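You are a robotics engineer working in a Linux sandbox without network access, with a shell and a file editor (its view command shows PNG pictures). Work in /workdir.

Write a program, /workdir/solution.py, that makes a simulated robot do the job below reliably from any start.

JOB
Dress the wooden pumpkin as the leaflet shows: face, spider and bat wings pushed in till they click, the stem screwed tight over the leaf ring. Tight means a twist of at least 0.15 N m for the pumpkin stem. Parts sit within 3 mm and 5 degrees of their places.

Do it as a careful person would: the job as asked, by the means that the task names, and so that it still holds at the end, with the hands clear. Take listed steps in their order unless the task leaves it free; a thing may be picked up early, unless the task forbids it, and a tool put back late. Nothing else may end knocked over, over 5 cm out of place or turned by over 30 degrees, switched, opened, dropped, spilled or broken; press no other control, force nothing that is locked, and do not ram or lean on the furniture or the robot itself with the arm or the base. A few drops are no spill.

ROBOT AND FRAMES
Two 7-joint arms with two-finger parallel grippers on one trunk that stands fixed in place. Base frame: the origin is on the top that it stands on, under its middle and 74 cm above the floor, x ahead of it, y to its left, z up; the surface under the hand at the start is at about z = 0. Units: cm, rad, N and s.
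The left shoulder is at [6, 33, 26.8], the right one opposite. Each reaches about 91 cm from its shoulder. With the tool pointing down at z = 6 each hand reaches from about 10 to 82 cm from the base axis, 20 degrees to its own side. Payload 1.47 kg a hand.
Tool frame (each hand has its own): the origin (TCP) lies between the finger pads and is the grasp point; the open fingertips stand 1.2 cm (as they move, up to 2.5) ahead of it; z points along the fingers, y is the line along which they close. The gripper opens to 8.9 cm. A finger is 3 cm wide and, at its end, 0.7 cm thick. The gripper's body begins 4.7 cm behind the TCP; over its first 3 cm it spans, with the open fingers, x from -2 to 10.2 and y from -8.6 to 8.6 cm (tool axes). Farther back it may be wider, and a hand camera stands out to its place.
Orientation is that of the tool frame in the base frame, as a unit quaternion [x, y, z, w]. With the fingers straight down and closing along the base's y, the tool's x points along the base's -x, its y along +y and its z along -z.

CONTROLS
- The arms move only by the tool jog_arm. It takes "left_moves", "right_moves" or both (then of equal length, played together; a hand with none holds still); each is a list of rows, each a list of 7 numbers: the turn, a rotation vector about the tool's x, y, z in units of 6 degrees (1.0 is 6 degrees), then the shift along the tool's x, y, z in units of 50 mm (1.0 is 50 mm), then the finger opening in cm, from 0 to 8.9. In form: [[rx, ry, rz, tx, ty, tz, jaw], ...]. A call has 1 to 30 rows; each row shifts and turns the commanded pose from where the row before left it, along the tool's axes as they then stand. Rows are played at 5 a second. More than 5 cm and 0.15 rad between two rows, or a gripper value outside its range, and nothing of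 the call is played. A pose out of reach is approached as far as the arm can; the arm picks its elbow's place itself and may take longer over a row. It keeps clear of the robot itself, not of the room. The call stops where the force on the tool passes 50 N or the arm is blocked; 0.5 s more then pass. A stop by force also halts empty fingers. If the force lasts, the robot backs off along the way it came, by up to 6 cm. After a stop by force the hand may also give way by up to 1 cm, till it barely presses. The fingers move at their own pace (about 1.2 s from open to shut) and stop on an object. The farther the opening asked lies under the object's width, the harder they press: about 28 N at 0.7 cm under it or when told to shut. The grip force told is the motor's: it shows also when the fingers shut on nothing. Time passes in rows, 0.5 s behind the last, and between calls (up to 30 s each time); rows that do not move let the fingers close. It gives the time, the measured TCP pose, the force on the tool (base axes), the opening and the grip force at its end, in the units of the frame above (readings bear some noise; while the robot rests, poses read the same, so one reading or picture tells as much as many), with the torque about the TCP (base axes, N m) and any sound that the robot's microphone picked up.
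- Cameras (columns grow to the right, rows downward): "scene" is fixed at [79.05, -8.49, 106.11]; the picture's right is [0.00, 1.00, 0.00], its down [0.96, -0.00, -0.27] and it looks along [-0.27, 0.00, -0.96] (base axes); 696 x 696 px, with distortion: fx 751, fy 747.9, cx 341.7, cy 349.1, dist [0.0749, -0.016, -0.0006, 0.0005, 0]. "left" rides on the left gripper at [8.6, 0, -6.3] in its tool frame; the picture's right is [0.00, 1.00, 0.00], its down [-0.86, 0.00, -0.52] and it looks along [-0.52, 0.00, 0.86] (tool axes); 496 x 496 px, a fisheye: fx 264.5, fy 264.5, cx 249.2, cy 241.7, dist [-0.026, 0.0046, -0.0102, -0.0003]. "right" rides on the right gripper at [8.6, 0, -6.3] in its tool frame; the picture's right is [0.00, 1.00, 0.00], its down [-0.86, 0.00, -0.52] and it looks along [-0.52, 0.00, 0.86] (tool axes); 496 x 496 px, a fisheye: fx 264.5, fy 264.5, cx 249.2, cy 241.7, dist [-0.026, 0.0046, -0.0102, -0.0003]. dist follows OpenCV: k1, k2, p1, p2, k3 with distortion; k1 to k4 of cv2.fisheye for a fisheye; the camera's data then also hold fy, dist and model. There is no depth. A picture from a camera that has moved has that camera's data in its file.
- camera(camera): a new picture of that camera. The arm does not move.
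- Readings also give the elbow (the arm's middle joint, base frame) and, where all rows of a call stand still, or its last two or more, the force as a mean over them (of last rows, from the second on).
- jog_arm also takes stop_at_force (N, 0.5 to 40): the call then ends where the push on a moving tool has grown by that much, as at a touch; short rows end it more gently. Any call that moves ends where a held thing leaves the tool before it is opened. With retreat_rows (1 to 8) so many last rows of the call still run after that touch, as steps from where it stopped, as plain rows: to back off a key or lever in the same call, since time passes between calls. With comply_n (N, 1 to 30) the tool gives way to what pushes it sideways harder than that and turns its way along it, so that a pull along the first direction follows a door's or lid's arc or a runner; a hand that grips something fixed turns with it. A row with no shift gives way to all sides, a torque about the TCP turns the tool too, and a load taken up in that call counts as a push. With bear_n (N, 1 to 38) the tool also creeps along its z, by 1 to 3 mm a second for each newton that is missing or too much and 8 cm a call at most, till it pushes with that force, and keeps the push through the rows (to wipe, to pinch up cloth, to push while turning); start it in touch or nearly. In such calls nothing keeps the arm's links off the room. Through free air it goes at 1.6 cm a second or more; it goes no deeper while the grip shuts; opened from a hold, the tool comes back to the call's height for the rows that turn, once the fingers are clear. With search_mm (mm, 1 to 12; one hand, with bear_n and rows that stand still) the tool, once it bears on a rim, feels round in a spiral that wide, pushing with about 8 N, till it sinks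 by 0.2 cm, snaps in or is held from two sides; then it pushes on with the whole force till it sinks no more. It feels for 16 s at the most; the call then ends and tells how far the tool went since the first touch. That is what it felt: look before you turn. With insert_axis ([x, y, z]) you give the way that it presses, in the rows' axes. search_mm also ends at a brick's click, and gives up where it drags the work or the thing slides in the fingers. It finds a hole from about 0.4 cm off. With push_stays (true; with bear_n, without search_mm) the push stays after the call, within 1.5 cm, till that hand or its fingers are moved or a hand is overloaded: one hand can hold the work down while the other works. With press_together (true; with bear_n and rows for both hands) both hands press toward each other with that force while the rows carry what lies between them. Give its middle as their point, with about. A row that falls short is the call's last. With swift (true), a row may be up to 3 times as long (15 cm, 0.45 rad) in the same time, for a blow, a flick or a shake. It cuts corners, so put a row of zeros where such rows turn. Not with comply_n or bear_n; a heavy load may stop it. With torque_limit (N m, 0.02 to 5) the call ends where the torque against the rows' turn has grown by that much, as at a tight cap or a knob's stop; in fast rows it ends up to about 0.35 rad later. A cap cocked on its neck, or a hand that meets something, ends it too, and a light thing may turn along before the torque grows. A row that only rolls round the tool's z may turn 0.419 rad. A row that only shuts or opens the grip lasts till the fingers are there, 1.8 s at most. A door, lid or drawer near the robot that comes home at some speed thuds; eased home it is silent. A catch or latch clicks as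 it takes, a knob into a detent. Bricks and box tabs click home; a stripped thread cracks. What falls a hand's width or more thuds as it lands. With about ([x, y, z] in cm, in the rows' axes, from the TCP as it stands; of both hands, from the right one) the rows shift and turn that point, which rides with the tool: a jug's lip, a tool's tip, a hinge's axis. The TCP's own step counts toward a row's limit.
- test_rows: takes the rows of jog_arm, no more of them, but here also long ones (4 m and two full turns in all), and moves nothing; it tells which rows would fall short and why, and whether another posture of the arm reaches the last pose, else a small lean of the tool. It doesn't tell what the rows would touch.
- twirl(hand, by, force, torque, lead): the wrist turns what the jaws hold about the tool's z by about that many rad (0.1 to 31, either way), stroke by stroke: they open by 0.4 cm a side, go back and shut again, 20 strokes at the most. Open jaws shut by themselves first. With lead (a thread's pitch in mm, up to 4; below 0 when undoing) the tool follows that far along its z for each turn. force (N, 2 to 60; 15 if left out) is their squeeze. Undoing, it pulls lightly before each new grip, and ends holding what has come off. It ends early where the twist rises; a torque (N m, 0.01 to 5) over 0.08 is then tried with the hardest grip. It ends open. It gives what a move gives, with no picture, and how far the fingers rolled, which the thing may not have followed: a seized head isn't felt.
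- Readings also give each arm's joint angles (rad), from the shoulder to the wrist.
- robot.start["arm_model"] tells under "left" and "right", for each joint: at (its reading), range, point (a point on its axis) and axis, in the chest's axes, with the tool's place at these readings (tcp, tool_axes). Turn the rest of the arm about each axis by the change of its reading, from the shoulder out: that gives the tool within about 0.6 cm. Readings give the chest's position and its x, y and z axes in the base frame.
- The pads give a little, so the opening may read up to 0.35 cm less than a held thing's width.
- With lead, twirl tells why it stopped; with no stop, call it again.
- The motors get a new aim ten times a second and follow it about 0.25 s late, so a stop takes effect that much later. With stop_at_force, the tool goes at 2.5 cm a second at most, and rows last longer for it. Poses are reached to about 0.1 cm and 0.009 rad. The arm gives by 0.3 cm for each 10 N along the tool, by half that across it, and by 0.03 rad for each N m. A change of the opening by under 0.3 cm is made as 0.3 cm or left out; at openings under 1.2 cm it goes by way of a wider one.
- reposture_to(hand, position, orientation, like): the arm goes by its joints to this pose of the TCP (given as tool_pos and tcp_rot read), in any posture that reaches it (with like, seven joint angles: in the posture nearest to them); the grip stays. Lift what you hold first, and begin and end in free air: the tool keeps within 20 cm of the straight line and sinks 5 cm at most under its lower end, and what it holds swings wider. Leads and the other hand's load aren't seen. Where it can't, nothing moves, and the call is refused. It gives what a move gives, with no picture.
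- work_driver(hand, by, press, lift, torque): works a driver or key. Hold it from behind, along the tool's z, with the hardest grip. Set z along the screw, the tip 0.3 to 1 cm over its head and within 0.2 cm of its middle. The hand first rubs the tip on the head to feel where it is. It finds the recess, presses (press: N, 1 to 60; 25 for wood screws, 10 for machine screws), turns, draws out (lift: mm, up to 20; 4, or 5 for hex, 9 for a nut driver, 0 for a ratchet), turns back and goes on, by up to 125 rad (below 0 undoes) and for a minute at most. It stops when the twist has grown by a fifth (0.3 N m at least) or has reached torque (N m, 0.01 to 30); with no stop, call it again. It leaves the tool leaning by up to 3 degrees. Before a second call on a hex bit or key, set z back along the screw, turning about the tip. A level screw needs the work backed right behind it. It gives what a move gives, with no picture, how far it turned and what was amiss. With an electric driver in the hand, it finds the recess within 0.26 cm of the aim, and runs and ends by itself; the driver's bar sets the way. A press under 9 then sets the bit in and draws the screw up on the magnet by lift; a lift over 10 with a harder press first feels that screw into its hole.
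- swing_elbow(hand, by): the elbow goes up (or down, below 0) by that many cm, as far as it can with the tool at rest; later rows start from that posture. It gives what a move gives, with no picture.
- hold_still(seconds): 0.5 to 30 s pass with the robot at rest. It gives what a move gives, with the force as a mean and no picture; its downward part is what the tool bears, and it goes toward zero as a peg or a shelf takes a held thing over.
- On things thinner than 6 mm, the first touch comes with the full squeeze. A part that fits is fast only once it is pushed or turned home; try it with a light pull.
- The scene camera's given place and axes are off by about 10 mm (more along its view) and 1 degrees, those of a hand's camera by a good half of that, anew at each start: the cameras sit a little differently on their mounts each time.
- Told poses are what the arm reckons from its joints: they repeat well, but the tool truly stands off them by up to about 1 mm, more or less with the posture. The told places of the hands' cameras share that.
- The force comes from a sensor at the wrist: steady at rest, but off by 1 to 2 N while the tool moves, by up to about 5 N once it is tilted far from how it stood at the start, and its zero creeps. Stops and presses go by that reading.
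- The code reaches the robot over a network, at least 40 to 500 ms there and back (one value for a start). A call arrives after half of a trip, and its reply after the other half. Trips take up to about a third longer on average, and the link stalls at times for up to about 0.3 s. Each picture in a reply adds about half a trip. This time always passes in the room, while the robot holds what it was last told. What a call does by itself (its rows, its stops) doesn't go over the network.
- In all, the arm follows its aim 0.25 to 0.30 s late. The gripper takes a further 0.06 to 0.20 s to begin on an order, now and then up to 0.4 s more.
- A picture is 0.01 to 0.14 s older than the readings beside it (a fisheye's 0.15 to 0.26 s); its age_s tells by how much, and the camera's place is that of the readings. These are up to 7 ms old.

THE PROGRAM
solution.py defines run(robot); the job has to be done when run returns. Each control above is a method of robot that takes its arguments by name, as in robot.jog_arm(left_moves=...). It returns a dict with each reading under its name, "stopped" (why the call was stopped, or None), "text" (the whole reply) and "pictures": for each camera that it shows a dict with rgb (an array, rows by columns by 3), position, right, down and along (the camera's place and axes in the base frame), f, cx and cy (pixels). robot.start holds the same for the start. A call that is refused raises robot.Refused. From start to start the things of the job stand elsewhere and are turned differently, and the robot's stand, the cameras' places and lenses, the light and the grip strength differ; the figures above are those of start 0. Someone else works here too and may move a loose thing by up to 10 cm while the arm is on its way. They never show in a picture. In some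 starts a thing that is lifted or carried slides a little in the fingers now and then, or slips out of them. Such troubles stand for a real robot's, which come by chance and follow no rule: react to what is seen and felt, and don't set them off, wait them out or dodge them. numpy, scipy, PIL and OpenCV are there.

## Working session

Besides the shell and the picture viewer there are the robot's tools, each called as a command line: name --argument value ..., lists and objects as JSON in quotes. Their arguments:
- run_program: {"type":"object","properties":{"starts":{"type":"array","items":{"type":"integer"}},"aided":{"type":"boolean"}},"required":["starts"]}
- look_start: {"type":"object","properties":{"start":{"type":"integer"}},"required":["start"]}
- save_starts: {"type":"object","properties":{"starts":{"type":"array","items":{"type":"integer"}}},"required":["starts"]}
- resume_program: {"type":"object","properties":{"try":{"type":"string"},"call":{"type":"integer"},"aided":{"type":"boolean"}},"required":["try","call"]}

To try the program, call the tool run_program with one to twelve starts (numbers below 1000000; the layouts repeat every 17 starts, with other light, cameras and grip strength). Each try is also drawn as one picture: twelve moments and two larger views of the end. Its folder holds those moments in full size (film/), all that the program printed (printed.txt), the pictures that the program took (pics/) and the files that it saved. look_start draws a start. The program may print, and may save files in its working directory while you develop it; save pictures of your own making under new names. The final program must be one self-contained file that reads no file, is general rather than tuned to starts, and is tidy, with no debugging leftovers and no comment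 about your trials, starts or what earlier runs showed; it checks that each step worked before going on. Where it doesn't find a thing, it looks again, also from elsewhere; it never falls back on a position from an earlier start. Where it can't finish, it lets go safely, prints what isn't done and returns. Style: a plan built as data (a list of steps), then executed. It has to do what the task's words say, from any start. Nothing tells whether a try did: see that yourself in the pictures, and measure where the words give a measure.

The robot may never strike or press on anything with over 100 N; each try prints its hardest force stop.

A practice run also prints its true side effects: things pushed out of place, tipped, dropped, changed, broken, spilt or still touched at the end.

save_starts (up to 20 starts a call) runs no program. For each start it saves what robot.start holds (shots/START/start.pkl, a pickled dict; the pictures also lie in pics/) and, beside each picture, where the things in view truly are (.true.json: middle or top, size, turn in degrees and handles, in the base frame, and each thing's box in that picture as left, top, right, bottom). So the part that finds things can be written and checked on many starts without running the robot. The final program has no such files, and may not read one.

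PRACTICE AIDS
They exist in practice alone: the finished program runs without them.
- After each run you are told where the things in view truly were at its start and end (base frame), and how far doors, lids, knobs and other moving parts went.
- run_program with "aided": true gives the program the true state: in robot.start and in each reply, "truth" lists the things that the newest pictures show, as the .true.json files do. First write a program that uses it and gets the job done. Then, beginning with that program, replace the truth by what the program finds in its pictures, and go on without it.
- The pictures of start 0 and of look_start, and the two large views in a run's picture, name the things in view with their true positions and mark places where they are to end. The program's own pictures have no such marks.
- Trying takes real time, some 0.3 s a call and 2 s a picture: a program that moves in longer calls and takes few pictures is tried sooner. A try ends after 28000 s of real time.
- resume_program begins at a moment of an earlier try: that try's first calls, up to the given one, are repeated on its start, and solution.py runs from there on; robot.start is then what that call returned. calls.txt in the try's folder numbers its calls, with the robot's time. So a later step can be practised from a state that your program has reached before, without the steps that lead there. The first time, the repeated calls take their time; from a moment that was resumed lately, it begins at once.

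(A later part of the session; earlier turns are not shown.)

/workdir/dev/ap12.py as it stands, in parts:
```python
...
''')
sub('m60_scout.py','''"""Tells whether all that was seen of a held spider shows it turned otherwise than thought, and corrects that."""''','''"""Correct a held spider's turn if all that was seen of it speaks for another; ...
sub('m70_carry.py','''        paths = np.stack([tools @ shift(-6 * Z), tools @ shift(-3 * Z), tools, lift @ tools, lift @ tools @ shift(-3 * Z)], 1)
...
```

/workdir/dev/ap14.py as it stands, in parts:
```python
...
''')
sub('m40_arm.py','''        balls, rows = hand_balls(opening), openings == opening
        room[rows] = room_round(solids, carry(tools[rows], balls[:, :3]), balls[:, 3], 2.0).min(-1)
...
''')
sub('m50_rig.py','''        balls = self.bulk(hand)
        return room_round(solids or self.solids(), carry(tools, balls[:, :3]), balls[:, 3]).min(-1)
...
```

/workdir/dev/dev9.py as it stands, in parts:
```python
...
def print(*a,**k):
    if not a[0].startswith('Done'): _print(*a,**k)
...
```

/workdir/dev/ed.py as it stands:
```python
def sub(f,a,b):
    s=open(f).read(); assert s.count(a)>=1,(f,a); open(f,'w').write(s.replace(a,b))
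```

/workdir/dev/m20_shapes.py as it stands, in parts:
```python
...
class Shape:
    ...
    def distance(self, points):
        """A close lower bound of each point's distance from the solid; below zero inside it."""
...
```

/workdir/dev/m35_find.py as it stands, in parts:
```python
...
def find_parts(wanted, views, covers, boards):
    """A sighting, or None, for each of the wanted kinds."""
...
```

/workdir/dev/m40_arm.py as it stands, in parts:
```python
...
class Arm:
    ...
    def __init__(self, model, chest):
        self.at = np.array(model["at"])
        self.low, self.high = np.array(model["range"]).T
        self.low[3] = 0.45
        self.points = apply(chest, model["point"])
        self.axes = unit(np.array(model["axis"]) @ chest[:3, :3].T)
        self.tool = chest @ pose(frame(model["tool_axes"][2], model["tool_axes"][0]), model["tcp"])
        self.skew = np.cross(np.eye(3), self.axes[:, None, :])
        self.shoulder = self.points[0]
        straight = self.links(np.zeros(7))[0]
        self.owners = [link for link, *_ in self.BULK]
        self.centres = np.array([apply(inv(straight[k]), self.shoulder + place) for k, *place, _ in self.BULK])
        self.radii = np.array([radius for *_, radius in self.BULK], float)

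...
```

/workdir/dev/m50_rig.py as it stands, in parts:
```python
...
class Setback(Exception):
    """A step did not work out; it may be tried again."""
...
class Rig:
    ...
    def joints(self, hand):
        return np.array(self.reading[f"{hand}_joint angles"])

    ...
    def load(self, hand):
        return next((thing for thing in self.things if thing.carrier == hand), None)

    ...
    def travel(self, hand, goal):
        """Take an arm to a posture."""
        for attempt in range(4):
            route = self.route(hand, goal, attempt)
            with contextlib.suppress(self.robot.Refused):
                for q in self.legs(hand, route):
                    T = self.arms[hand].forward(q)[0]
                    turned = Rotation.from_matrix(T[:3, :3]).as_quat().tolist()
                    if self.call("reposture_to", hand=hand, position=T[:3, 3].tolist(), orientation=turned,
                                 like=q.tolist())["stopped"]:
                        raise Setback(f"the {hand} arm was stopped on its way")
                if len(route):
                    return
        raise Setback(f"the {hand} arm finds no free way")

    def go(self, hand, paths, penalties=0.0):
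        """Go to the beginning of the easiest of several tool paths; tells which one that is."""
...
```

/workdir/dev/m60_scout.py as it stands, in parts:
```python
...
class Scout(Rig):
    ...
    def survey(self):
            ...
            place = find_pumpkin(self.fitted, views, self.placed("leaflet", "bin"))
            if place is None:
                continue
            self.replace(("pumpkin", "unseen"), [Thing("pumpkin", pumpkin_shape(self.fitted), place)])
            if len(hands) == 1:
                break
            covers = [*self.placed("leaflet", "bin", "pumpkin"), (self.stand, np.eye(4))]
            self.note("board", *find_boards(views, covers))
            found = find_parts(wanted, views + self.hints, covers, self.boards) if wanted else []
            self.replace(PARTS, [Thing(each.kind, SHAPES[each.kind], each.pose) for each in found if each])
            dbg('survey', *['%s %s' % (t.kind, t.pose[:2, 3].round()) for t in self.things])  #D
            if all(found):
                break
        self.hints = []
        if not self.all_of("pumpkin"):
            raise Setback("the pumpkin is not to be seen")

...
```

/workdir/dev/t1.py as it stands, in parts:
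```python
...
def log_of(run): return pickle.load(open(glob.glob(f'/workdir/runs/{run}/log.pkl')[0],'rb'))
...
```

```bash
cd /workdir/dev; grep -n "survey" ../runs/030_start69/dbg.txt | cut -c1-420; sed -n 139,165p ../runs/030_start69/dbg.txt | cut -c1-200; cat m35_find.py
```

```text
4:[20] survey leaflet [24. -3.] bin [35. 53.] pumpkin [49. -1.] board [52. 28.] board [ 52. -22.] nose [ 67. -23.] mouth [66. 39.] eye [13. 34.] eye [ 61. -34.] spider [ 43. -34.] wing [44. 34.] wing [ 45. -26.] ring [53. 23.] stem [45. 23.]
140:[332] survey leaflet [24. -3.] bin [35. 53.] pumpkin [49. -0.] board [52. 28.] board [ 52. -22.] eye [47. 16.] spider [ 43. -33.] wing [44. 33.] wing [ 45. -26.] ring [53. 23.] stem [45. 23.]
[308] SETBACK the left arm finds no free way attempt push_in fetch pick_up locate look_at go travel
[332] survey leaflet [24. -3.] bin [35. 53.] pumpkin [49. -0.] board [52. 28.] board [ 52. -22.] eye [47. 16.] spider [ 43. -33.] wing [44. 33.] wing [ 45. -26.] ring [53. 23.] stem [45. 23.]
[335] identify eye
[337] identify eye eye 1.99/0.81 62 eye 0.32/0.49 89 eye 0.10/0.40 90 spider 0.00/0.09 155 spider 0.00/0.08 155
[337] ways eye 0 99.0 0 99.0 11 8.3
[337] pick left 8.81 8.68 fit False pass False 2.66 4.06 [-0.93 -0.25 -0.26] lean 13 ERR [ 0.12 -0.11  0.1 ] tilt 62/64 yaw 76/-134
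[340] follow 0.78 164.86 [-0.01  0.04  0.02 -0.04 -0.09 -0.03]
[342] follow 0.65 201.82 [-0.01 -0.    0.05 -0.36  0.01 -0.2 ]
[344] grasp left 2.66 2.69
[346] load eye 0.71 327.77 True [0.03 0.01 0.02] ERR [ 0.12 -0.14  0.19] tilt 62/64 yaw 75/-134
[346] meeting 2.05 [ 47. -14.  15.] [ 0.    0.92 -0.39] [-0.   -0.61 -0.79]
[359] load eye 0.65 455.54 True [-0.03  0.04  0.02] ERR [0.14 0.08 0.06] tilt 113/114 yaw 124/-33
[362] load eye 0.64 478.03 True [-0.02  0.03  0.05] ERR [0.15 0.09 0.04] tilt 113/114 yaw 125/-33
[364] grasp right 0.98 0.99
[368] load eye 0.58 264.11 True [0.03 0.1  0.02] ERR [0.06 0.01 0.  ] tilt 113/114 yaw 125/-33
[370] load eye 0.30 110.89 True [-0.01  0.01 -0.  ] ERR [0.05 0.01 0.01] tilt 113/114 yaw 125/-33
[370] meeting 2.32 [47.  0. 21.] [ 0. -1.  0.] [-0.  1.  0.]
[376] load eye 0.40 330.42 True [-0.03  0.05  0.03] ERR [ 0.06  0.09 -0.04] tilt 90/90 yaw 180/-1
[379] load eye 0.41 367.38 True [-0.03  0.03  0.04] ERR [ 0.04  0.12 -0.04] tilt 90/90 yaw 180/-1
[381] grasp left 2.66 2.64
[385] load eye 0.45 400.55 True [-0.08 -0.06 -0.06] ERR [0.05 0.16 0.05] tilt 90/90 yaw 179/-1
[387] load eye 0.32 267.49 True [ 0.   -0.   -0.07] ERR [0.05 0.16 0.05] tilt 90/90 yaw 179/-1
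[394] pumpkin 0.69 536.04 3 [-0.   -0.01  0.16] ERR [ 0.1   0.03 -0.01] yaw 11.0/11
[396] grasp right 1.00 0.96
[402] load eye 0.69 358.17 True [-0.02  0.03  0.  ] ERR [0.14 0.11 0.09] tilt 58/58 yaw 122/-82
[402] pumpkin 0.67 723.68 3 [-0.06 -0.02 -5.52] ERR [ 0.15  0.03 -0.01] yaw 159.6/160
[405] load eye 0.62 324.49 True [-0.03  0.02  0.  ] ERR [ 0.16  0.13 -0.01] tilt 58/58 yaw 117/-86
# ---------------------------------------------------------------- finding things

CELL = 0.4
TABLE = box(np.arange(156) * CELL + 12, np.arange(360) * CELL - 72, [0]).reshape(156, 360, 3)
ON_TABLE = (0.5, 0.5, 0.05, 0.003, 0.003, 0.05)


def charts(views, points, covers):
    """For each view: the colours that it shows at a grid of points over the table, and which of them it shows."""
    for view in views:
        seen = view.shows(points[1::3, 1::3], covers).repeat(3, 0).repeat(3, 1)
        yield view.colour_at(view.pixels(points)), ndimage.binary_erosion(seen, iterations=2)


def spots(views, materials, points, size, covers, least):
    """Points of a grid where the views agree on a blot of the materials; the plainest first."""
    votes, voters = 0.0, 0.7
    for colours, seen in charts(views, points, covers):
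        votes += seen * np.max([likeness(material, colours) for material in materials], axis=0)
        voters += seen
    inner, outer = (ndimage.gaussian_filter((votes / voters) ** 2, k * size / CELL) for k in (1, 3.5))
    blots = inner - 2 * outer
    peaks = (blots == ndimage.maximum_filter(blots, int(4 * size / CELL) + 1)) & (blots > least)
    return points[peaks][np.argsort(-blots[peaks])]


def beside_boards(points, boards):
    """How far points lie beside the boards, seen from above."""
    flat = points * (1, 1, 0) + BOARD_TOP / 2 * Z
    return np.min([np.full(flat.shape[:-1], 9.0)] + [SHAPES["board"].distance(apply(inv(T), flat)) for T in boards], 0)


def find_bulky(kind, guesses, views, covers):
    """The pose of a large thing, if it is near one of the guesses."""
    shape, tried = SHAPES[kind], []
    for guess in guesses:
        patches = [Patch(view, apply(guess, shape.middle), shape.radius + 8, covers, 60) for view in views]
        match, T = seek(shape, guess, patches, 3.0, 0.16, 5)
        free = room_round(covers, apply(T, shape.middle[None]))[0] > 2.9
        if free and match > 0.2 * sum(patch.area(shape, T) for patch in patches) + 100:
            fit = fit_outline(shape, T, views, ON_TABLE, covers=covers, reaches=(20, 12, 6, 3, 2))
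            tried.append((fit.support * fit.length, fit.pose))
    return max(tried, key=first)[1] if tried else None


def find_leaflet(views):
    return find_bulky("leaflet", [upright(20, 0, np.pi / 2)], views, ())


def find_bin(views, covers):
    places = spots(views, [TEAL], TABLE + 6 * Z, 6.0, covers, 0.005)
    places = places[places[:, 0] < 62][:6]
    return find_bulky("bin", [upright(*place[:2], yaw) for place in places for yaw in (0, np.pi / 2)], views, covers)


def find_boards(views, covers):
    """The poses of the boards on which the parts are kept."""
    edges, voters = 0.0, 1.0
    for colours, seen in charts(views, TABLE + 2.1 * Z, covers):
        along, across = np.gradient(np.log(colours + 0.1).mean(2))
        edges += seen * (along + 1j * across) ** 2 / (along ** 2 + across ** 2 + 0.05 ** 2)
        voters += seen
    shape = SHAPES["board top"]
    points, along = (a[np.abs(shape.edges[1][:, 2]) < 0.5] @ (1, 1j, 0) for a in shape.edges[:2])
    reach = int(shape.radius / CELL) + 2
    yaws, agreement = np.radians(np.arange(0, 180, 2)), []
    for spun in np.exp(1j * yaws):
        rim = np.zeros((2 * reach + 1, 2 * reach + 1), complex)
        cells = np.round(points * spun / CELL)
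        rim[reach + cells.real.astype(int), reach + cells.imag.astype(int)] = -np.conj(along * spun) ** 2
        agreement.append(signal.fftconvolve(edges / voters, rim / np.abs(rim).sum(), "same").real.astype(np.float32))
    best, boards = np.max(agreement, axis=0), []
    for _ in range(2):
        i, j = np.unravel_index(best.argmax(), best.shape)
        guess = upright(*TABLE[i, j, :2], yaws[np.argmax([a[i, j] for a in agreement])])
        fit = fit_outline(shape, guess, views, ON_TABLE, covers=covers, reaches=(4, 3, 2))
        if best[i, j] > 0.45 and fit.support > 0.6:
            boards.append(upright(*fit.pose[:2, 3], yaw_of(fit.pose)))
        best[np.linalg.norm(TABLE - TABLE[i, j], axis=2) < 19] = 0
    return boards


def fit_pumpkin(fitted, guess, views, covers):
    """Fit the pumpkin by its holes, its stud and the parts that are on it."""
    return fit_outline(pumpkin_shape(fitted), upright(*guess[:2, 3], yaw_of(guess)), views,
                       (0.25, 0.25, 0.1, 0.003, 0.003, 0.08), covers=covers, skip=(ORANGE, GREEN),
                       reaches=(10, 6, 3, 2), centre=(0, 0, 0))


def holes_seen(fitted, poses, views, covers):
    """For each pose of the pumpkin, how well the views show holes or parts where it has them."""
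    seats = np.array([seat for seat, _ in HOLES.values()])
    dots = carry(poses[:, None] @ seats, np.vstack([lathe([(0.4, 0)], 6), lathe([(1.4, 0)], 6)]))
    normals, total = (poses[:, None] @ seats)[..., :3, 2], 0.0
    for view in views:
        colours = view.colour_at(view.pixels(dots))
        rim = np.where([name in fitted for name in HOLES], 0.7, likeness(ORANGE, colours[:, :, 6:]).mean(2) ** 2)
        hole = likeness(HOLE, colours[:, :, :6]).mean(2) ** 0.5 * rim
        facing = ramp((unit(view.eye - dots.mean(2)) * normals).sum(2), 0.2, 0.5)
        total += ((hole - 0.2) * facing * view.shows(dots.mean(2), covers)).sum(1)
    return total


def find_pumpkin(fitted, views, covers):
    shape = pumpkin_shape(())
    for place in spots(views, [ORANGE], TABLE + 7 * Z, 4.0, covers, 0.1)[:3]:
        patches = [Patch(view, place, 13, covers, 44) for view in views]
        x, y = seek(shape, upright(*place[:2], 0), patches, 1.0, 0.5)[1][:2, 3]
        near = np.array([-0.4, 0, 0.4])
        poses = np.array([upright(*guess) for guess in box(x + near, y + near, np.radians(np.arange(0, 360, 3)))])
        fit = fit_pumpkin(fitted, poses[holes_seen(fitted, poses, views, covers).argmax()], views, covers)
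        if fit.support > 0.4 and fit.length > 100:
            return fit.pose
    return None


Sighting = collections.namedtuple("Sighting", "merit kind pose support")


def differ(a, b):
    """Whether two sightings tell of another kind or of another way of lying."""
    alike = (a.pose[:3, :3] * b.pose[:3, :3]).sum(0)
    return a.kind != b.kind or alike[2] < 0.9 or (a.kind not in ROUND and alike[0] < 0.9)


def lying_poses(kind, place, boards):
    """The ways in which a part may lie or stand with its head at a place: a list of turned poses for each."""
    shape = SHAPES[kind]
    downs = shape.rests
    if kind in ROUND:
        downs = downs[np.unique(downs[:, 2].round(1), return_index=True)[1]]
    if kind == "ring":
        downs = downs[downs[:, 2] < 0.5]
    outside = beside_boards(place, boards)
    levels = [0.0] * bool(outside > -1.0) + [BOARD_TOP] * bool(outside < 0.0)
    stances = [pose(frame(-down, (0.7, 0.5, 0.3)).T) for down in downs]
    stances = [shift((level - apply(T, shape.corners)[:, 2].min()) * Z) @ T for T in stances for level in levels]
    if kind in PEGGED and outside < -1.0:
        stances.append(shift(BOARD_TOP * Z))
    for T in stances:
        yaws = np.arange(1 if kind in ("eye", "spider") and abs(T[2, 2]) > 0.99 else 16) * np.pi / 8
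        yield [upright(*place[:2], yaw) @ shift(-apply(T, shape.head) * (1, 1, 0)) @ T for yaw in yaws]


def refit(kind, guess, views, covers, doubt=0.3):
    """Fit a part that lies near a pose."""
    axes = frame(Z, guess[:3, 2] + 1e-3 * guess[:3, 0])
    rocking = 0.15 if kind == "mouth" and abs(guess[2, 2]) < 0.9 else 0.01
    return fit_outline(SHAPES[kind], guess, views, (doubt, doubt, 0.05, rocking, 0.01, doubt), axes, covers)


def spider_chart(T, views, covers):
    """What the views show at the dots on a spider's back: the sums of weighted brightness and of the weights."""
    dots = spider_paint()[0]
    points, normals = apply(T, dots), unit(dots - np.minimum(dots[..., 2:], 0.8) * Z) @ T[:3, :3].T
    chart = np.full((2, *dots.shape[:2]), 1e-9)
    for view in views:
        weight = ramp((unit(view.eye - points) * normals).sum(2), 0.3, 0.6) * view.shows(points, covers)
        if weight.sum() > 20:
            brightness = view.colour_at(view.pixels(points)).mean(2) + 0.001
            brightness = np.clip(brightness / np.median(brightness[weight > 0]), 0.5, 4)
            chart += np.array([weight * brightness, weight]) * 100 / np.linalg.norm(view.eye - T[:3, 3]) ** 2
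    return chart


def spider_roll(chart, most=np.pi):
    """The best agreement of a chart with the spider's legs and eyes, and the turn about its peg that gives it."""
    paint = spider_paint()[1]
    turned = np.array([np.roll(paint, k, axis=1) for k in range(paint.shape[1])])
    weight = chart[1] / (chart[1] + 0.5)
    a, b = (v - (v * weight).sum((-2, -1), keepdims=True) / weight.sum() for v in (turned, chart[0] / chart[1]))
    agreement = (weight * a * b).sum((1, 2)) / np.sqrt((weight * a * a).sum((1, 2)) * (weight * b * b).sum() + 1e-9)
    angles = wrap(2 * np.pi * np.arange(len(turned)) / len(turned))
    best = (agreement - unless(np.abs(angles) <= most)).argmax()
    return agreement[best], angles[best]


def spider_turn(T, views, covers):
    """Turn a spider about its peg until it looks as the views show it: the agreement and the pose."""
    agreement, angle = spider_roll(spider_chart(T, views, covers))
    return agreement, T @ spin(angle * Z)


def stem_ends(T, views, covers):
    """How well the views show a hole in the stem's foot and none in its top: the agreement and the pose."""
    agreement, total = 0.0, 0.3
    for view, (height, way) in itertools.product(views, ((0, -1), (STEM_HEIGHT, 1))):
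        dots = apply(T, lathe([(0.25, height), (0.9, height)], 8))
        weight = ramp(way * unit(view.eye - dots[0]) @ T[:3, 2], 0.15, 0.4) * view.shows(dots, covers).all()
        middle, rim = np.median(view.colour_at(view.pixels(dots))[:, 0].reshape(2, 8), axis=1) + 0.02
        agreement -= way * weight * (ramp(middle / rim, 0.85, 0.6) - 0.5)
        total += weight
    return 0.5 + agreement / total, T


MARKINGS = {"spider": spider_turn, "stem": stem_ends}


def identify(place, kinds, views, covers, boards):
    """Which of some kinds of part lies at a place, and how; the likeliest first."""
    views = [view for view in views if view.shows(place + np.eye(3), covers).any()]
    views = sorted(views, key=lambda view: np.linalg.norm(view.eye - place))[:5]
    radius = max(SHAPES[kind].radius for kind in kinds) + 1.0
    patches = [Patch(view, place, radius, covers, 34) for view in views]
    rough = []
    for kind in kinds if views else ():
        shape = SHAPES[kind]
        for poses in lying_poses(kind, place, boards):
            best = max(poses, key=lambda T: sum(patch.match(shape, T) for patch in patches))
            match, centred = seek(shape, best, patches, 0.4, 0.0, 2)
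            if match < -0.5 * len(patches):
                continue
            moved = centred @ inv(best)
            matches = np.array([sum(patch.match(shape, moved @ T) for patch in patches) for T in poses])
            peaks = np.flatnonzero(matches == ndimage.maximum_filter1d(matches, 5, mode="wrap"))
            rough += [(matches[i], kind, moved @ poses[i]) for i in peaks]
    sightings = []
    for _, kind, guess in sorted(rough, key=first, reverse=True)[:8]:
        shape = SHAPES[kind]
        fit = refit(kind, seek(shape, guess, patches, 0.2, 0.2, 2)[1], views, covers)
        match = sum(patch.match(shape, fit.pose) for patch in patches) / len(patches)
        agreement, T = MARKINGS[kind](fit.pose, views, covers) if kind in MARKINGS else (0.5, fit.pose)
        merit = max(match, 0.0) * ramp(fit.support, 0.35, 1.0) * (0.25 + 1.5 * agreement)
        sightings.append(Sighting(merit, kind, T, fit.support))
    return sorted(sightings, key=first, reverse=True)


def find_parts(wanted, views, covers, boards):
    """A sighting, or None, for each of the wanted kinds."""
    points = TABLE + (0.9 + BOARD_TOP * (beside_boards(TABLE, boards) < 0))[..., None] * Z
    options = []
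    for materials in {PARTS[kind] for kind in wanted}:
        kinds = [kind for kind in wanted if PARTS[kind] == materials]
        places = spots(views, materials, points, 0.9, covers, 0.04)
        for place in places[np.abs(places[:, 1]) < 60][:len(kinds) + 6]:
            seen = identify(place, set(kinds), views, [*covers, *[(SHAPES["board"], T) for T in boards]], boards)
            options.append([next((each for each in seen if each.kind == kind), None) for kind in wanted])
    merits = np.array([[each.merit if each else 0.0 for each in row] for row in options]).reshape(-1, len(wanted))
    result = [None] * len(wanted)
    for row, column in zip(*linear_sum_assignment(merits, maximize=True)):
        if merits[row, column] > 0.1:
            result[column] = options[row][column]
    return result
```

```bash
cd /workdir/dev; grep -h "survey" ../runs/02[56]_start*/dbg.txt | grep -o "[a-z ]* \[ *[0-9.-]* *[0-9.-]*\]" | awk -F'[][]' '{split($2,a," "); if ($1 !~ /leaflet|bin/ && (a[1]<27 || a[1]>62)) print}' | sort | uniq -c; cat m30_view.py | head -150
```

```text
      1  eye [ 66. -27.]
      1  eye [ 68. -21.]
      2  eye [ 69. -11.]
      1  eye [ 69. -21.]
      1  eye [64. -6.]
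      1  eye [64. 19.]
      2  eye [64. 34.]
      2  eye [65. 12.]
      1  eye [65. 39.]
      1  eye [69.  1.]
      2  eye [69. 34.]
      1  eye [70. 31.]
      1  mouth [66. 39.]
      1  mouth [67. 42.]
      1  mouth [71. 29.]
      1  nose [ 66. -29.]
      1  nose [ 66. -32.]
      1  nose [ 67. -20.]
      1  nose [ 67. -24.]
      1  nose [ 67. -32.]
      2  spider [ 68. -10.]
      1  spider [ 68. -17.]
# ---------------------------------------------------------------- pictures

MOUNT = pose(frame([-0.5172, 0.0, 0.8559], Y), (8.6, 0.0, -6.3))


def ramp(value, zero, one):
    return np.clip((value - zero) / (one - zero), 0.0, 1.0)


def likeness(material, colour):
    """How well colours (scaled so that the table's green is 1) match a material, from 0 to 1."""
    red, green, blue = np.moveaxis(colour + 0.04, -1, 0)
    warm, cold = np.log(red / green), np.log(blue / green)
    tan = (warm - cold) * np.minimum(green, 1.2)
    if material == DARK:
        black = ramp(red - blue, 0.42, 0.26) * ramp(green, 0.5, 0.35) * ramp(warm - cold, 2.15, 1.75)
        grey = ramp(tan, 0.34, 0.22) * ramp(green, 1.1, 0.7)
        return np.maximum(black, grey) * ramp(cold, 0.4, 0.2) * ramp(green - red, 0.12, 0.05)
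    if material in (WHITE, PAPER):
        return ramp(tan, 0.66, 0.44) * ramp(green, 0.35, 0.55) * ramp(np.abs(warm - 0.12), 0.3, 0.2)
    if material in (PEG, WOOD):
        return ramp(cold - warm, -0.25, -0.5) * ramp(red - blue, 0.08, 0.2) * ramp(np.abs(warm - 0.28), 0.33, 0.2)
    if material == ORANGE:
        return ramp(warm, 0.38, 0.55) * ramp(cold, 0.0, -0.3) * ramp(red, 0.3, 0.5)
    if material == HOLE:
        return np.maximum(ramp(warm, 0.45, 0.25), ramp(red, 0.55, 0.35))
    if material == PURPLE:
        return ramp(cold, -0.1, 0.25) * ramp(warm, 0.1, 0.25)
    if material == GREEN:
        return ramp(warm, 0.1, -0.15) * ramp(cold, -0.2, -0.45)
    if material == TEAL:
        return ramp(tan, 0.6, 0.4) * ramp(np.abs(warm + 0.03), 0.22, 0.14) * ramp(green, 0.2, 0.3)
    if material == BROWN:
        return ramp(warm - 0.25 * green, 0.22, 0.36) * ramp(cold, -0.2, -0.5) * ramp(red, 1.35, 1.1)
    return np.ones_like(red)


class View:
    """One picture of a hand's fisheye camera, with the lens and the place that it was taken from."""

    def __init__(self, picture, mount):
        self.rgb = np.asarray(picture["rgb"])
        self.focal = np.array([picture["f"], picture.get("fy", picture["f"])])
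        self.centre = np.array([picture["cx"], picture["cy"]])
        self.dist = picture["dist"]
        self.tool = pose(frame(picture["along"], picture["right"]), picture["position"]) @ inv(MOUNT)
        self.place = self.tool @ mount
        self.covers = []
        self.slack = (0.03, 0.03, 0.3)  # how far things may seem displaced, across and along the line of sight

    @property
    def eye(self):
        return self.place[:3, 3]

    def showing(self, shape, slack):
        """The same picture, with a held shape no longer counted as being in the way."""
        view = copy.copy(self)
        view.covers = [cover for cover in self.covers if cover[0] is not shape]
        view.slack = (slack, slack, 0.4)
        return view

    def bend(self, theta):
        t2, k = theta * theta, self.dist
        return theta * (1 + t2 * (k[0] + t2 * (k[1] + t2 * (k[2] + t2 * k[3]))))

    def pixels(self, points):
        p = (points - self.eye) @ self.place[:3, :3]
        r = np.maximum(np.hypot(p[..., 0], p[..., 1]), 1e-9)
        theta = np.arctan2(r, p[..., 2])
        edge = np.minimum(theta, 1.3)
        return p[..., :2] * ((self.bend(edge) + theta - edge) / r)[..., None] * self.focal + self.centre

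    def local_rays(self, pixels):
        flat = (pixels - self.centre) / self.focal
        r = np.maximum(np.linalg.norm(flat, axis=-1, keepdims=True), 1e-9)
        table = np.linspace(0, 1.3, 600)
        theta = np.interp(r, self.bend(table), table)
        return np.concatenate([flat / r * np.sin(theta), np.cos(theta)], -1)

    def frames(self, pixels, border=4):
        inside = ((pixels > border) & (pixels < np.array(self.rgb.shape[1::-1]) - 1 - border)).all(-1)
        return inside & (np.linalg.norm(pixels - self.centre, axis=-1) < self.focal[0] - border)

    def shows(self, points, covers=()):
        """Which points lie in the picture with nothing in front of them."""
        seen = self.frames(self.pixels(points))
        to = points[seen] - self.eye
        depth = first_hit([*self.covers, *covers], self.eye, unit(to))[0]
        seen[seen] = depth > np.linalg.norm(to, axis=1) - 0.3
        return seen

    def colours(self):
        """The picture with the light's strength and cast taken out, going by the table's wood."""
        image = cv2.GaussianBlur(self.rgb.astype(np.float32), (0, 0), 0.6)
        pixels = self.pixels(box(np.arange(25, 70, 1.5), np.arange(-55, 55, 1.5), [0]))
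        pixels = pixels[self.frames(pixels)].astype(int)
        dots = np.vstack([image[pixels[:, 1], pixels[:, 0]], image[::24, ::24].reshape(-1, 3)]) + 1
        warm, cold = np.log(dots[:, 0] / dots[:, 1]), np.log(dots[:, 2] / dots[:, 1])
        wooden = (np.abs(warm - 0.27) < 0.2) & (cold < -0.25) & (cold > -1.2) & (dots[:, 1] > 40)
        if wooden.sum() < 20:
            return image / 110
        cast = np.clip(np.median((warm + 0.35 * cold)[wooden]) - 0.085, -0.12, 0.12)
        tint = np.clip(0.6 * (np.median((cold - warm)[wooden]) + 1.5 * cast + 0.85), -0.18, 0.08)
        return image / (np.median(dots[wooden, 1]) * np.exp([cast, 0, tint - cast / 2])).astype(np.float32)

    def colour_at(self, pixels):
        flat = pixels.reshape(-1, pixels.shape[-2], 2).astype(np.float32)
        found = cv2.remap(self.colours, flat, None, cv2.INTER_LINEAR, borderMode=cv2.BORDER_REPLICATE)
        return found.reshape(*pixels.shape[:-1], 3)


def first_hit(solids, eye, rays):
    """Depth and material of what each ray meets first among (shape, pose) pairs."""
    depth, material = np.full(len(rays), np.inf), np.full(len(rays), AIR)
    for shape, T in solids:
        d, m = shape.cast((eye - T[:3, 3]) @ T[:3, :3], rays @ T[:3, :3])
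        material = np.where(d < depth, m, material)
        depth = np.minimum(d, depth)
    return depth, material


# ---------------------------------------------------------------- fitting outlines

Outline = collections.namedtuple("Outline", "points outward inner outer weight")
Fit = collections.namedtuple("Fit", "support length pose")


def outline(shape, T, view, covers=(), skip=()):
    """The visible borders between materials of a placed shape, in the shape's own axes."""
    points, along, n1, n2, inner, length = shape.edges
    eye = apply(inv(T), view.eye)
    to = points - eye
    keep = ((to * n1).sum(1) * (to * n2).sum(1) < 0) & ~np.isin(inner, (UNKNOWN, *skip))
    keep[keep] = view.frames(view.pixels(apply(T, points[keep])), 8)
    points, inner, depth = points[keep], inner[keep], np.linalg.norm(to[keep], axis=1)
    rays = unit(to[keep])
    across = np.cross(rays, along[keep])
    outward = unit(across) * np.sign((across * (n1 + n2)[keep]).sum(1, keepdims=True))
    weight = length[keep] * np.linalg.norm(across, axis=1) / depth * view.focal[0]
    probes = unit(np.vstack([rays + outward * k / view.focal[0] for k in (0.02, 2.0, -2.0)]))
    own_depth, own = (a.reshape(3, -1) for a in shape.cast(eye, probes))
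    far_depth, far = (a.reshape(3, -1) for a in first_hit([*view.covers, *covers], view.eye, probes @ T[:3, :3].T))
    hidden = (own_depth[0] < depth - 0.05) | (far_depth < depth - 0.25).any(0)
    outer = np.where(own[:2] == AIR, far[:2], own[:2])
    keep = ~hidden & (own[2] == inner) & (outer[0] == outer[1]) & (outer[1] != inner) & (outer[1] != UNKNOWN)
    return Outline(points[keep], outward[keep], inner[keep], outer[1][keep], weight[keep])


def find_edges(line, T, view, reach):
```

```bash
cd /workdir/dev
cat > a89.py <<'E'
from t2 import *
import glob,os,gc
rows=[]
for d in sorted(glob.glob('/workdir/runs/02[2356]_start*'))+['/workdir/runs/030_start69']:
    run=os.path.basename(d)
    try: L=log_of(run)
    except Exception as e: print(run,e); continue
    last=None
    for name,k,r,t in L:
        if name=='refused' and 'like' in k: rows.append((run,k['hand'],np.array(k['like']),None,np.array(last[k['hand']+'_joint angles']),k['position']))
        elif name=='reposture_to': rows.append((run,k['hand'],np.array(k['like']),np.array(r[k['hand']+'_joint angles']),np.array(last[k['hand']+'_joint angles']),k['position']))
        if isinstance(r,dict) and 'left_joint angles' in r: last=r
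    del L; gc.collect()
pickle.dump(rows,open('/tmp/repost.pkl','wb')); print(len(rows))
E
timeout 560 python a89.py
```

```text
022_start28 list index out of range
026_start59 list index out of range
4555
```

```bash
cd /workdir/dev; cat > a90.py <<'E'
import pickle,numpy as np
np.set_printoptions(precision=2,suppress=True,linewidth=220)
rows=pickle.load(open('/tmp/repost.pkl','rb'))
ok=[r for r in rows if r[3] is not None]
Q=np.array([r[2] for r in ok]); D=np.array([np.abs(r[2]-r[3]).max() for r in ok])
for p in (0,0.1,1,5,50,95,99,99.9,100): print(p,np.percentile(Q,p,axis=0),'dev',np.percentile(D,p).round(2))
print('refused')
for r in rows:
    if r[3] is None and not r[0].startswith('030'): print(r[0],r[1],r[2],'from',r[4],np.round(r[5]))
print('deviating')
for r,d in zip(ok,D):
    if d>.35: print(r[0],r[1],r[2],'got',r[3],np.round(r[5]))
E
python a90.py; python - <<'E'
import pickle,numpy as np
s=pickle.load(open('/workdir/shots/0/start.pkl','rb')); print(s['arm_model']['left']['range'])
E
```

```text
0 [-0.93 -1.46 -1.07  0.63 -1.83  0.1  -2.93] dev 0.0
0.1 [-0.78 -1.1  -0.74  0.86 -1.36  0.21 -2.84] dev 0.0
1 [-0.45 -0.45 -0.48  1.12 -0.35  0.39 -2.64] dev 0.0
5 [-0.19 -0.39 -0.45  1.4  -0.17  0.65 -2.39] dev 0.0
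50 [ 0.22  0.16 -0.    2.14  0.    1.13 -0.09] dev 0.02
95 [0.69 0.65 0.21 2.53 1.4  1.53 2.15] dev 0.09
99 [0.89 0.82 0.49 2.81 1.66 1.73 2.62] dev 0.16
99.9 [1.11 1.04 0.87 2.91 1.94 1.91 2.62] dev 0.36
100 [1.17 1.08 0.95 2.95 2.   2.07 2.65] dev 0.93
refused
022_start17 left [ 0.31  0.52  0.05  1.95  1.65  1.48 -0.92] from [-0.03  0.22 -0.01  2.34  1.32  1.26  2.18] [48. -8. 22.]
022_start17 right [-0.09  0.7  -0.    1.59  0.88  1.51 -2.39] from [-0.16  0.34  0.02  2.24  1.38  1.67  0.56] [ 58. -19.  12.]
022_start17 right [ 0.01  0.27 -0.09  1.72  1.26  1.58 -1.51] from [-0.16  0.34  0.02  2.24  1.38  1.67  0.56] [ 59. -13.  37.]
025_start34 right [-0.08  0.3  -0.03  2.22  1.18  1.16 -2.44] from [-0.03  0.14 -0.04  2.26  1.68  1.49  1.31] [ 52. -20.  12.]
025_start34 right [-0.13 -0.02 -0.15  2.    0.97  1.53 -2.02] from [-0.03  0.14 -0.04  2.26  1.68  1.49  1.31] [ 52. -25.  34.]
025_start34 right [-0.08  0.17 -0.04  2.22  1.12  1.22 -2.31] from [-0.03  0.14 -0.04  2.26  1.68  1.49  1.31] [ 52. -20.  18.]
025_start34 right [ 0.22 -0.05  0.17  2.26  1.5   1.51 -1.7 ] from [-0.03  0.14 -0.04  2.26  1.68  1.49  1.31] [36.  6. 35.]
025_start34 right [-0.09  0.3  -0.02  2.22  1.19  1.15 -2.44] from [-0.03  0.14 -0.04  2.26  1.68  1.49  1.31] [ 52. -20.  12.]
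025_start34 right [-0.21  0.15 -0.13  2.13  0.99  1.41 -2.3 ] from [-0.03  0.14 -0.04  2.26  1.68  1.49  1.31] [ 51. -29.  21.]
025_start34 right [-0.21  0.15 -0.13  2.13  0.99  1.41 -2.3 ] from [-0.03  0.14 -0.04  2.26  1.68  1.49  1.31] [ 51. -29.  21.]
025_start34 right [ 0.29 -0.05 -0.72  2.02  1.36  1.44 -2.27] from [-0.03  0.14 -0.04  2.26  1.68  1.49  1.31] [ 58. -32.  42.]
025_start34 right [-0.09  0.29 -0.02  2.23  1.19  1.15 -2.44] from [-0.03  0.14 -0.04  2.26  1.68  1.49  1.31] [ 52. -20.  12.]
025_start40 right [-0.05  0.08 -0.09  2.46  1.38  1.02 -2.42] from [0.15 0.31 0.08 2.29 1.75 1.43 1.31] [ 50. -22.  14.]
025_start40 right [ 0.06 -0.35  0.    2.47  0.88  0.87 -2.38] from [ 0.5   0.16 -0.01  2.24  1.2   0.72  1.91] [ 47. -20.  26.]
025_start40 right [ 0.06 -0.35  0.    2.47  0.88  0.87 -2.38] from [ 0.46  0.04 -0.06  2.28  1.09  0.81  1.97] [ 47. -20.  26.]
025_start41 left [0.   0.11 0.01 2.35 1.   1.02 0.87] from [ 0.33  0.29  0.19  0.89 -0.1   1.14 -0.74] [47. 18. 13.]
025_start41 left [0.32 0.1  0.13 1.49 0.83 1.05 0.17] from [ 0.33  0.29  0.19  0.89 -0.1   1.14 -0.74] [56. -5. 50.]
025_start41 left [ 0.   -0.13 -0.03  2.22  0.84  1.27  1.17] from [ 0.33  0.29  0.19  0.89 -0.1   1.14 -0.74] [47. 18. 27.]
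025_start41 left [ 0.11  0.11 -0.    1.95  0.8   1.24 -1.23] from [0.13 0.3  0.09 2.3  1.75 1.43 1.31] [53. 13. 26.]
025_start46 right [ 0.26  0.1  -0.26  2.37  1.04  1.02 -2.31] from [ 0.19  0.44 -0.27  1.91  0.18  0.83  1.09] [ 47. -19.  13.]
025_start46 right [0.36 0.35 0.07 2.21 1.92 1.32 1.3 ] from [ 0.02 -0.11  0.07  1.9   1.26  1.12 -0.76] [47.  8. 21.]
025_start49 right [ 0.12  0.69  0.02  1.62  1.07  1.27 -2.28] from [ 0.64  0.31 -0.37  1.92  1.63  1.28  1.39] [60. -7. 12.]
025_start49 right [ 0.2   0.37  0.32  1.42  1.05  1.4  -1.78] from [ 0.64  0.31 -0.37  1.92  1.63  1.28  1.39] [49. 12. 42.]
deviating
022_start25 right [-0.04  0.26  0.02  2.18  0.96  1.17  0.46] got [ 0.25  0.38 -0.06  1.91  0.14  1.16 -0.25] [ 49. -18.  13.]
025_start42 right [-0.02  0.28 -0.    2.13  0.81  1.25  0.96] got [ 0.3   0.34 -0.05  1.98 -0.1   1.04  0.03] [ 47. -19.  12.]
025_start45 left [-0.2   0.39  0.01  2.09  1.09  1.64  0.78] got [-0.02  0.35 -0.03  2.02  0.31  1.29  0.7 ] [47. 18. 18.]
026_start54 left [ 0.04 -0.    0.    2.38 -0.    0.76  0.04] got [ 0.45 -0.01 -0.41  2.38 -0.01  0.76  0.04] [48. 31. 12.]
030_start69 left [-0.41 -1.42  0.39  2.24 -0.23  2.03 -0.42] got [ 0.06 -1.23  0.39  2.21 -0.34  2.16 -0.  ] [12. 34. 45.]
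[[-3.05433, 3.05433], [-2.02458, 2.05949], [-3.05433, 3.05433], [-0.05236, 3.15905], [-3.05433, 3.05433], [-1.65806, 3.10669], [-3.05433, 3.05433]]
```

```bash
cd /workdir/dev; python - <<'E'
import pickle,numpy as np
np.set_printoptions(precision=2,suppress=True,linewidth=220)
rows=[r for r in pickle.load(open('/tmp/repost.pkl','rb')) if r[3] is not None and not r[0].startswith('030')]
for r in rows:
    q=r[2]
    if q[1]<-.55 or q[3]>2.88 or abs(q[2])>.8 or q[0]<-.7: print(r[0],r[1],q,np.round(r[5]))
E
cat ed.py; cat m10_geom.py | sed -n 1,108p | grep -n "def \|^[A-Z]"; grep -n "def room_round" -A22 m20_shapes.py; cat ../runs/027_start63/printed.txt | head -40; ls ../runs/027_start63 ../runs/027_start63/film | head -40
```

```text
022_start17 left [ 0.43 -0.45  0.03  2.91  0.02  0.68  1.49] [30. 21.  9.]
022_start17 right [-0.04 -0.4   0.95  1.9   0.58  1.33 -0.68] [22. 11. 37.]
022_start21 left [-0.7   0.55  0.86  1.88 -0.53  0.94 -2.68] [60. 30. 11.]
022_start21 left [ 0.7  -0.7  -1.07  2.71 -0.47  0.62 -1.78] [43. 39. 16.]
022_start22 left [-0.61  0.45  0.82  1.98 -0.43  0.88 -2.73] [58. 26. 11.]
022_start22 left [-0.11 -0.44  0.01  2.9   0.08  0.42 -0.19] [40. 36. 12.]
022_start30 left [ 0.35 -0.62  0.17  2.38  0.6   1.35  0.62] [28.  6. 33.]
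025_start34 left [ 0.44 -0.45  0.03  2.9   0.02  0.68  1.5 ] [30. 21.  9.]
025_start36 left [-0.73  0.57  0.92  1.9  -0.55  0.95 -2.69] [60. 29. 11.]
025_start36 left [-0.47  0.59  0.81  1.63 -0.27  1.12 -2.65] [62. 20. 16.]
025_start36 left [ 0.24 -0.48 -0.17  2.94 -0.12  0.68 -1.38] [32. 30.  9.]
025_start45 left [ 0.33 -0.64 -0.58  2.69 -0.39  1.04 -2.57] [35. 41. 17.]
025_start45 right [ 0.41 -0.46 -0.03  2.93 -0.02  0.67  0.4 ] [ 31. -23.   9.]
025_start45 right [ 0.63 -0.96 -0.34  2.94 -0.31  1.15  2.12] [ 27. -27.  16.]
025_start45 right [ 0.47 -0.88 -0.01  2.82 -0.01  1.2  -1.63] [ 27. -23.  20.]
025_start45 right [ 0.4  -0.44  0.08  2.92  0.05  0.67 -0.1 ] [ 30. -21.   9.]
025_start45 right [ 0.45  0.29 -0.8   1.87  0.52  1.42 -2.51] [ 52. -38.  19.]
025_start47 left [ 0.34 -0.69  0.06  2.63  0.04  1.18  1.32] [32. 22. 23.]
025_start47 right [ 0.2  -0.61  0.04  2.68  0.83  0.77 -2.18] [ 41. -16.  26.]
025_start48 right [ 0.11 -0.58  0.41  2.47  0.82  0.87 -1.59] [38. -4. 31.]
025_start49 right [ 0.72 -0.58 -0.22  2.11  0.79  1.3   1.5 ] [31. -3. 50.]
025_start49 left [-0.32  0.3   0.89  1.69 -0.25  1.23 -2.81] [55.  9. 27.]
026_start51 left [ 0.44 -0.44  0.03  2.9   0.02  0.68  1.5 ] [30. 21.  9.]
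026_start53 left [-0.73  0.57  0.92  1.9  -0.55  0.95 -2.69] [60. 29. 11.]
026_start53 left [-0.02 -0.4  -0.01  2.89 -0.01  0.65  1.02] [34. 34.  9.]
026_start53 left [ 0.13 -0.49 -0.03  2.95 -0.02  0.68 -1.45] [32. 30.  9.]
026_start55 left [-0.71  0.56  0.88  1.88 -0.53  0.95 -2.68] [60. 30. 11.]
026_start56 left [-0.61  0.45  0.82  1.98 -0.42  0.88 -2.74] [58. 26. 11.]
026_start56 left [-0.76  0.31  0.67  2.09 -0.19  0.8  -2.83] [56. 38. 11.]
026_start56 left [-0.84  0.23  0.61  2.15 -0.07  0.76 -2.88] [54. 44. 12.]
026_start56 left [-0.93  0.15  0.55  2.21  0.05  0.71 -2.93] [52. 50. 13.]
026_start56 left [-0.77  0.26  0.44  2.09  0.22  0.87 -2.82] [54. 45. 12.]
026_start56 left [-0.11 -0.43  0.    2.88  0.08  0.43 -0.2 ] [40. 36. 12.]
026_start61 right [-0.78  0.41 -0.05  1.98  0.63  1.37 -1.59] [ 43. -54.  10.]
026_start62 right [ 0.4  -0.62  0.49  2.63  0.47  0.86  0.16] [27. -3. 22.]
026_start62 right [ 0.42 -0.47 -0.29  2.91 -0.2   0.7  -2.3 ] [ 33. -28.   9.]
026_start62 right [ 0.44 -0.47 -0.31  2.91 -0.21  0.7  -0.2 ] [ 33. -28.   9.]
026_start62 left [-0.92 -0.5   0.85  2.69  0.5   0.87  2.63] [38. 36. 12.]
026_start62 left [-0.79 -0.29  0.7   2.53  0.54  0.98  1.8 ] [41. 31. 14.]
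def sub(f,a,b):
    s=open(f).read(); assert s.count(a)>=1,(f,a); open(f,'w').write(s.replace(a,b))
3:HANDS = ("left", "right")
4:X, Y, Z = np.eye(3)
7:def other(hand):
11:def side_of(hand):
15:def first(items):
19:def unless(allowed):
24:def in_batches(function, rows, size=400):
29:def unit(v):
34:def wrap(angle):
38:def heading(angle):
42:def turn(vector):
46:def turn_vector(R):
50:def pose(R=None, p=(0.0, 0.0, 0.0)):
58:def shift(p):
62:def spin(vector):
66:def inv(T):
70:def apply(T, points):
74:def carry(poses, points):
80:def frame(z, x):
87:def nudge(T, step):
92:def gap(A, B):
98:def yaw_of(T):
102:def upright(x, y, yaw, z=0.0):
106:def downward(p, yaw):
117:def room_round(solids, centres, radii=0.0, enough=3.0):
118-    """How far balls stay from the table and from (shape, pose) pairs."""
119-    radii = np.broadcast_to(radii, centres.shape[:-1])
120-    room = np.minimum(centres[..., 2] - radii, enough)
121-    for shape, T in solids:
122-        local = (centres - T[:3, 3]) @ T[:3, :3]
123-        near = (np.abs(local - shape.middle) - shape.half).max(-1) < radii + enough
124-        if near.any():
125-            room[near] = np.minimum(room[near], shape.distance(local[near]) - radii[near])
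126-    return room
127-
128-
129-def least_room(solids, poses, balls, enough=3.0):
130-    """For each of the poses of a body made of balls, how far it stays from the table and the solids."""
131-    def room(some):
132-        return room_round(solids, carry(some, balls[:, :3]), balls[:, 3], enough).min(-1)
133-
134-    return in_batches(room, poses.reshape(-1, 4, 4)).reshape(poses.shape[:-2])
Setback: the fingers had no room round the nose.
Setback: the nose has moved.
Setback: the nose is not where it was.
Done: push the nose in.
Done: push the mouth in.
Done: push the first eye in.
Done: push the second eye in.
Done: lay the leaf ring over the stud.
Done: set the stem on its thread.
The stem takes a twist of 0.32 N m.
Done: screw the stem tight.
Done: push the spider in.
Done: push the first wing in.
Done: push the second wing in.
The stem takes a twist of 0.34 N m.
Done: make sure that the stem is still tight after serving as a handle.
../runs/027_start63:
calls.txt
film
film.png
pics
printed.txt
solution.py

../runs/027_start63/film:
00_0s.png
01_43s.png
02_113s.png
03_168s.png
04_256s.png
05_360s.png
06_555s.png
07_761s.png
08_990s.png
09_1176s.png
10_1380s.png
11_1600s.png
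```

```bash
cd /workdir/dev; cat > ap16.py <<'E'
from ed import sub
sub('m40_arm.py',"""        self.low[3] = 0.45
""","""        self.low[[1, 3]] = -1.0, 0.45  # neither folded back over the shoulder nor stretched out
""")
sub('m35_find.py','''def find_parts(wanted, views, covers, boards):
    """A sighting, or None, for each of the wanted kinds."""
''','''def find_parts(wanted, views, covers, boards, stand):
    """A sighting, or None, for each of the wanted kinds. Blots at the foot of the robot's stand do not count."""
''')
sub('m35_find.py',"""        for place in places[np.abs(places[:, 1]) < 60][:len(kinds) + 6]:
""","""        for place in places[(np.abs(places[:, 1]) < 60) & (stand.distance(places) > 5)][:len(kinds) + 6]:
""")
sub('m60_scout.py',"find_parts(wanted, views + self.hints, covers, self.boards) if","find_parts(wanted, views + self.hints, covers, self.boards, self.stand) if")
sub('m50_rig.py',"""                        raise Setback(f"the {hand} arm was stopped on its way")
                if len(route):
                    return
""","""                        raise Setback(f"the {hand} arm was stopped on its way")
                    if np.abs(self.joints(hand) - q).max() > 0.8:
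                        raise Setback(f"the {hand} arm has taken another posture than planned")
                if len(route):
                    return
""")
E
python ap16.py; grep -n "def distance" -A14 m20_shapes.py; grep -n "find_parts" *.py | cut -c1-140 | head -20; cat fake2.py | head -120
```

```text
70:    def distance(self, points):
71-        """A close lower bound of each point's distance from the solid; below zero inside it."""
72-        starts = self.starts + 26 * np.arange(len(self.starts))
73-
74-        def bound(some):
75-            return np.maximum.reduceat(some @ self.fences[:3] + self.fences[3], starts, axis=1).min(1)
76-
77-        return in_batches(bound, points.reshape(-1, 3)).reshape(points.shape[:-1])
78-
79-    def cast(self, eye, rays):
80-        """How far each ray goes until it meets the solid, and the material that it meets."""
81-        depth, material = np.full(len(rays), np.inf), np.full(len(rays), AIR)
82-        close = np.flatnonzero(np.linalg.norm(np.cross(self.middle - eye, rays), axis=1) < self.radius)
83-        for done in range(0, len(close), 400):
84-            near = close[done:done + 400]
a27.py:6:    t0=time.time(); R=find_parts(WANT,V[:8],cov,B); o=[]
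ap16.py:5:sub('m35_find.py','''def find_parts(wanted, views, covers, boards):
ap16.py:7:''','''def find_parts(wanted, views, covers, boards, stand):
ap16.py:13:sub('m60_scout.py',"find_parts(wanted, views + self.hints, covers, self.boards) if","find_parts(wanted, views + self.hints, cover
final_bak5.py:917:def find_parts(wanted, views, covers, boards):
final_bak5.py:1600:            found = find_parts(wanted, views + self.hints, covers, self.boards) if wanted else []
m35_find.py:228:def find_parts(wanted, views, covers, boards, stand):
m60_scout.py:92:            found = find_parts(wanted, views + self.hints, covers, self.boards, self.stand) if wanted else []
"""planning dry run with perfect vision: python fake2.py START..."""
import os; os.environ["OMP_NUM_THREADS"]=os.environ["OPENBLAS_NUM_THREADS"]="1"
import sys,glob
for f in sorted(glob.glob('/workdir/dev/m[0-9]*.py'))+['/workdir/dev/devwrap.py','/workdir/dev/dev9.py']: exec(compile(open(f).read(),f,'exec'))
src=open('/workdir/dev/fake.py').read(); import json; exec(src[src.index('class Fake'):src.index("if __name__")])
LAY=pickle.load(open('/workdir/dev/layouts.pkl','rb'))
def fit_outline(shape,guess,*a,**k): return Fit(.9,200,guess)
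def spider_chart(*a): return np.full((2,7,180),1.)
def spider_roll(*a): return .5,0.
Dresser.tug=lambda *a: True
def wind(self,h): self.jaw[h]=0.; self.flat=yaw_of(self.tool(h))-yaw_of(self.pumpkin.pose)+.1*N*(self.flat is None); return True
Dresser.wind=wind
def true_of(*a): return ''
def survey(self):
    for h in HANDS: self.park(h)
    if self.all_of('unseen'):
        for h in HANDS:
            self.mount[h]=MOUNT.copy(); _print('tour',h,len(self.tour(h,0)),end='; ')
        self.things=[Thing(k,pumpkin_shape(()) if k=='pumpkin' else SHAPES[k],T) for k,T in LAY[N]]
Scout.survey=survey
_loc=Scout.locate
def locate(self,part):
    global identify
    identify=lambda *a:[Sighting(1,part.kind,part.pose,.9)]
    return _loc(self,part)
Scout.locate=locate
_jog=Fake.jog_arm
def jog_arm(s,**k):
    w=dict(s.w); r=_jog(s,**k)
    for h in HANDS:
        if h+'_moves' in k and k[h+'_moves'][-1][6]==0: s.w[h]=w[h]
    r=s.rd(); r['text']='heard: snap' if k.get('stop_at_force')==6 and len(k.get('left_moves',k.get('right_moves')))>8 else ''
    if getattr(s,'pull',0):
        s.pull-=1
        for h in HANDS: r[h+'_contact_force']=-5*Z
    return r
Fake.jog_arm=jog_arm
Fake.twirl=lambda s,**k: dict(s.rd(),stopped='torque asked')
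def grasp(self,h,w): self.jaw[h]=0.; ROBOT.r.w[h]=w; self.jog(h,rest=1); return True
Carrier.grasp=grasp
if __name__=='__main__':
  for N in map(int,sys.argv[1:]):
    os.makedirs(f'/tmp/fk/{N}',exist_ok=True); os.chdir(f'/tmp/fk/{N}'); open('dbg.txt','w'); NSTEP=0
    _attempt.__kwdefaults__['tries']=3; _print('---',N); run(Fake(N%17))
    t=open('dbg.txt').read(); _print('unreachable',t.count('unreachable'),'picks',t.count('] pick'),'meet',t.count('] meeting'),flush=True)
```

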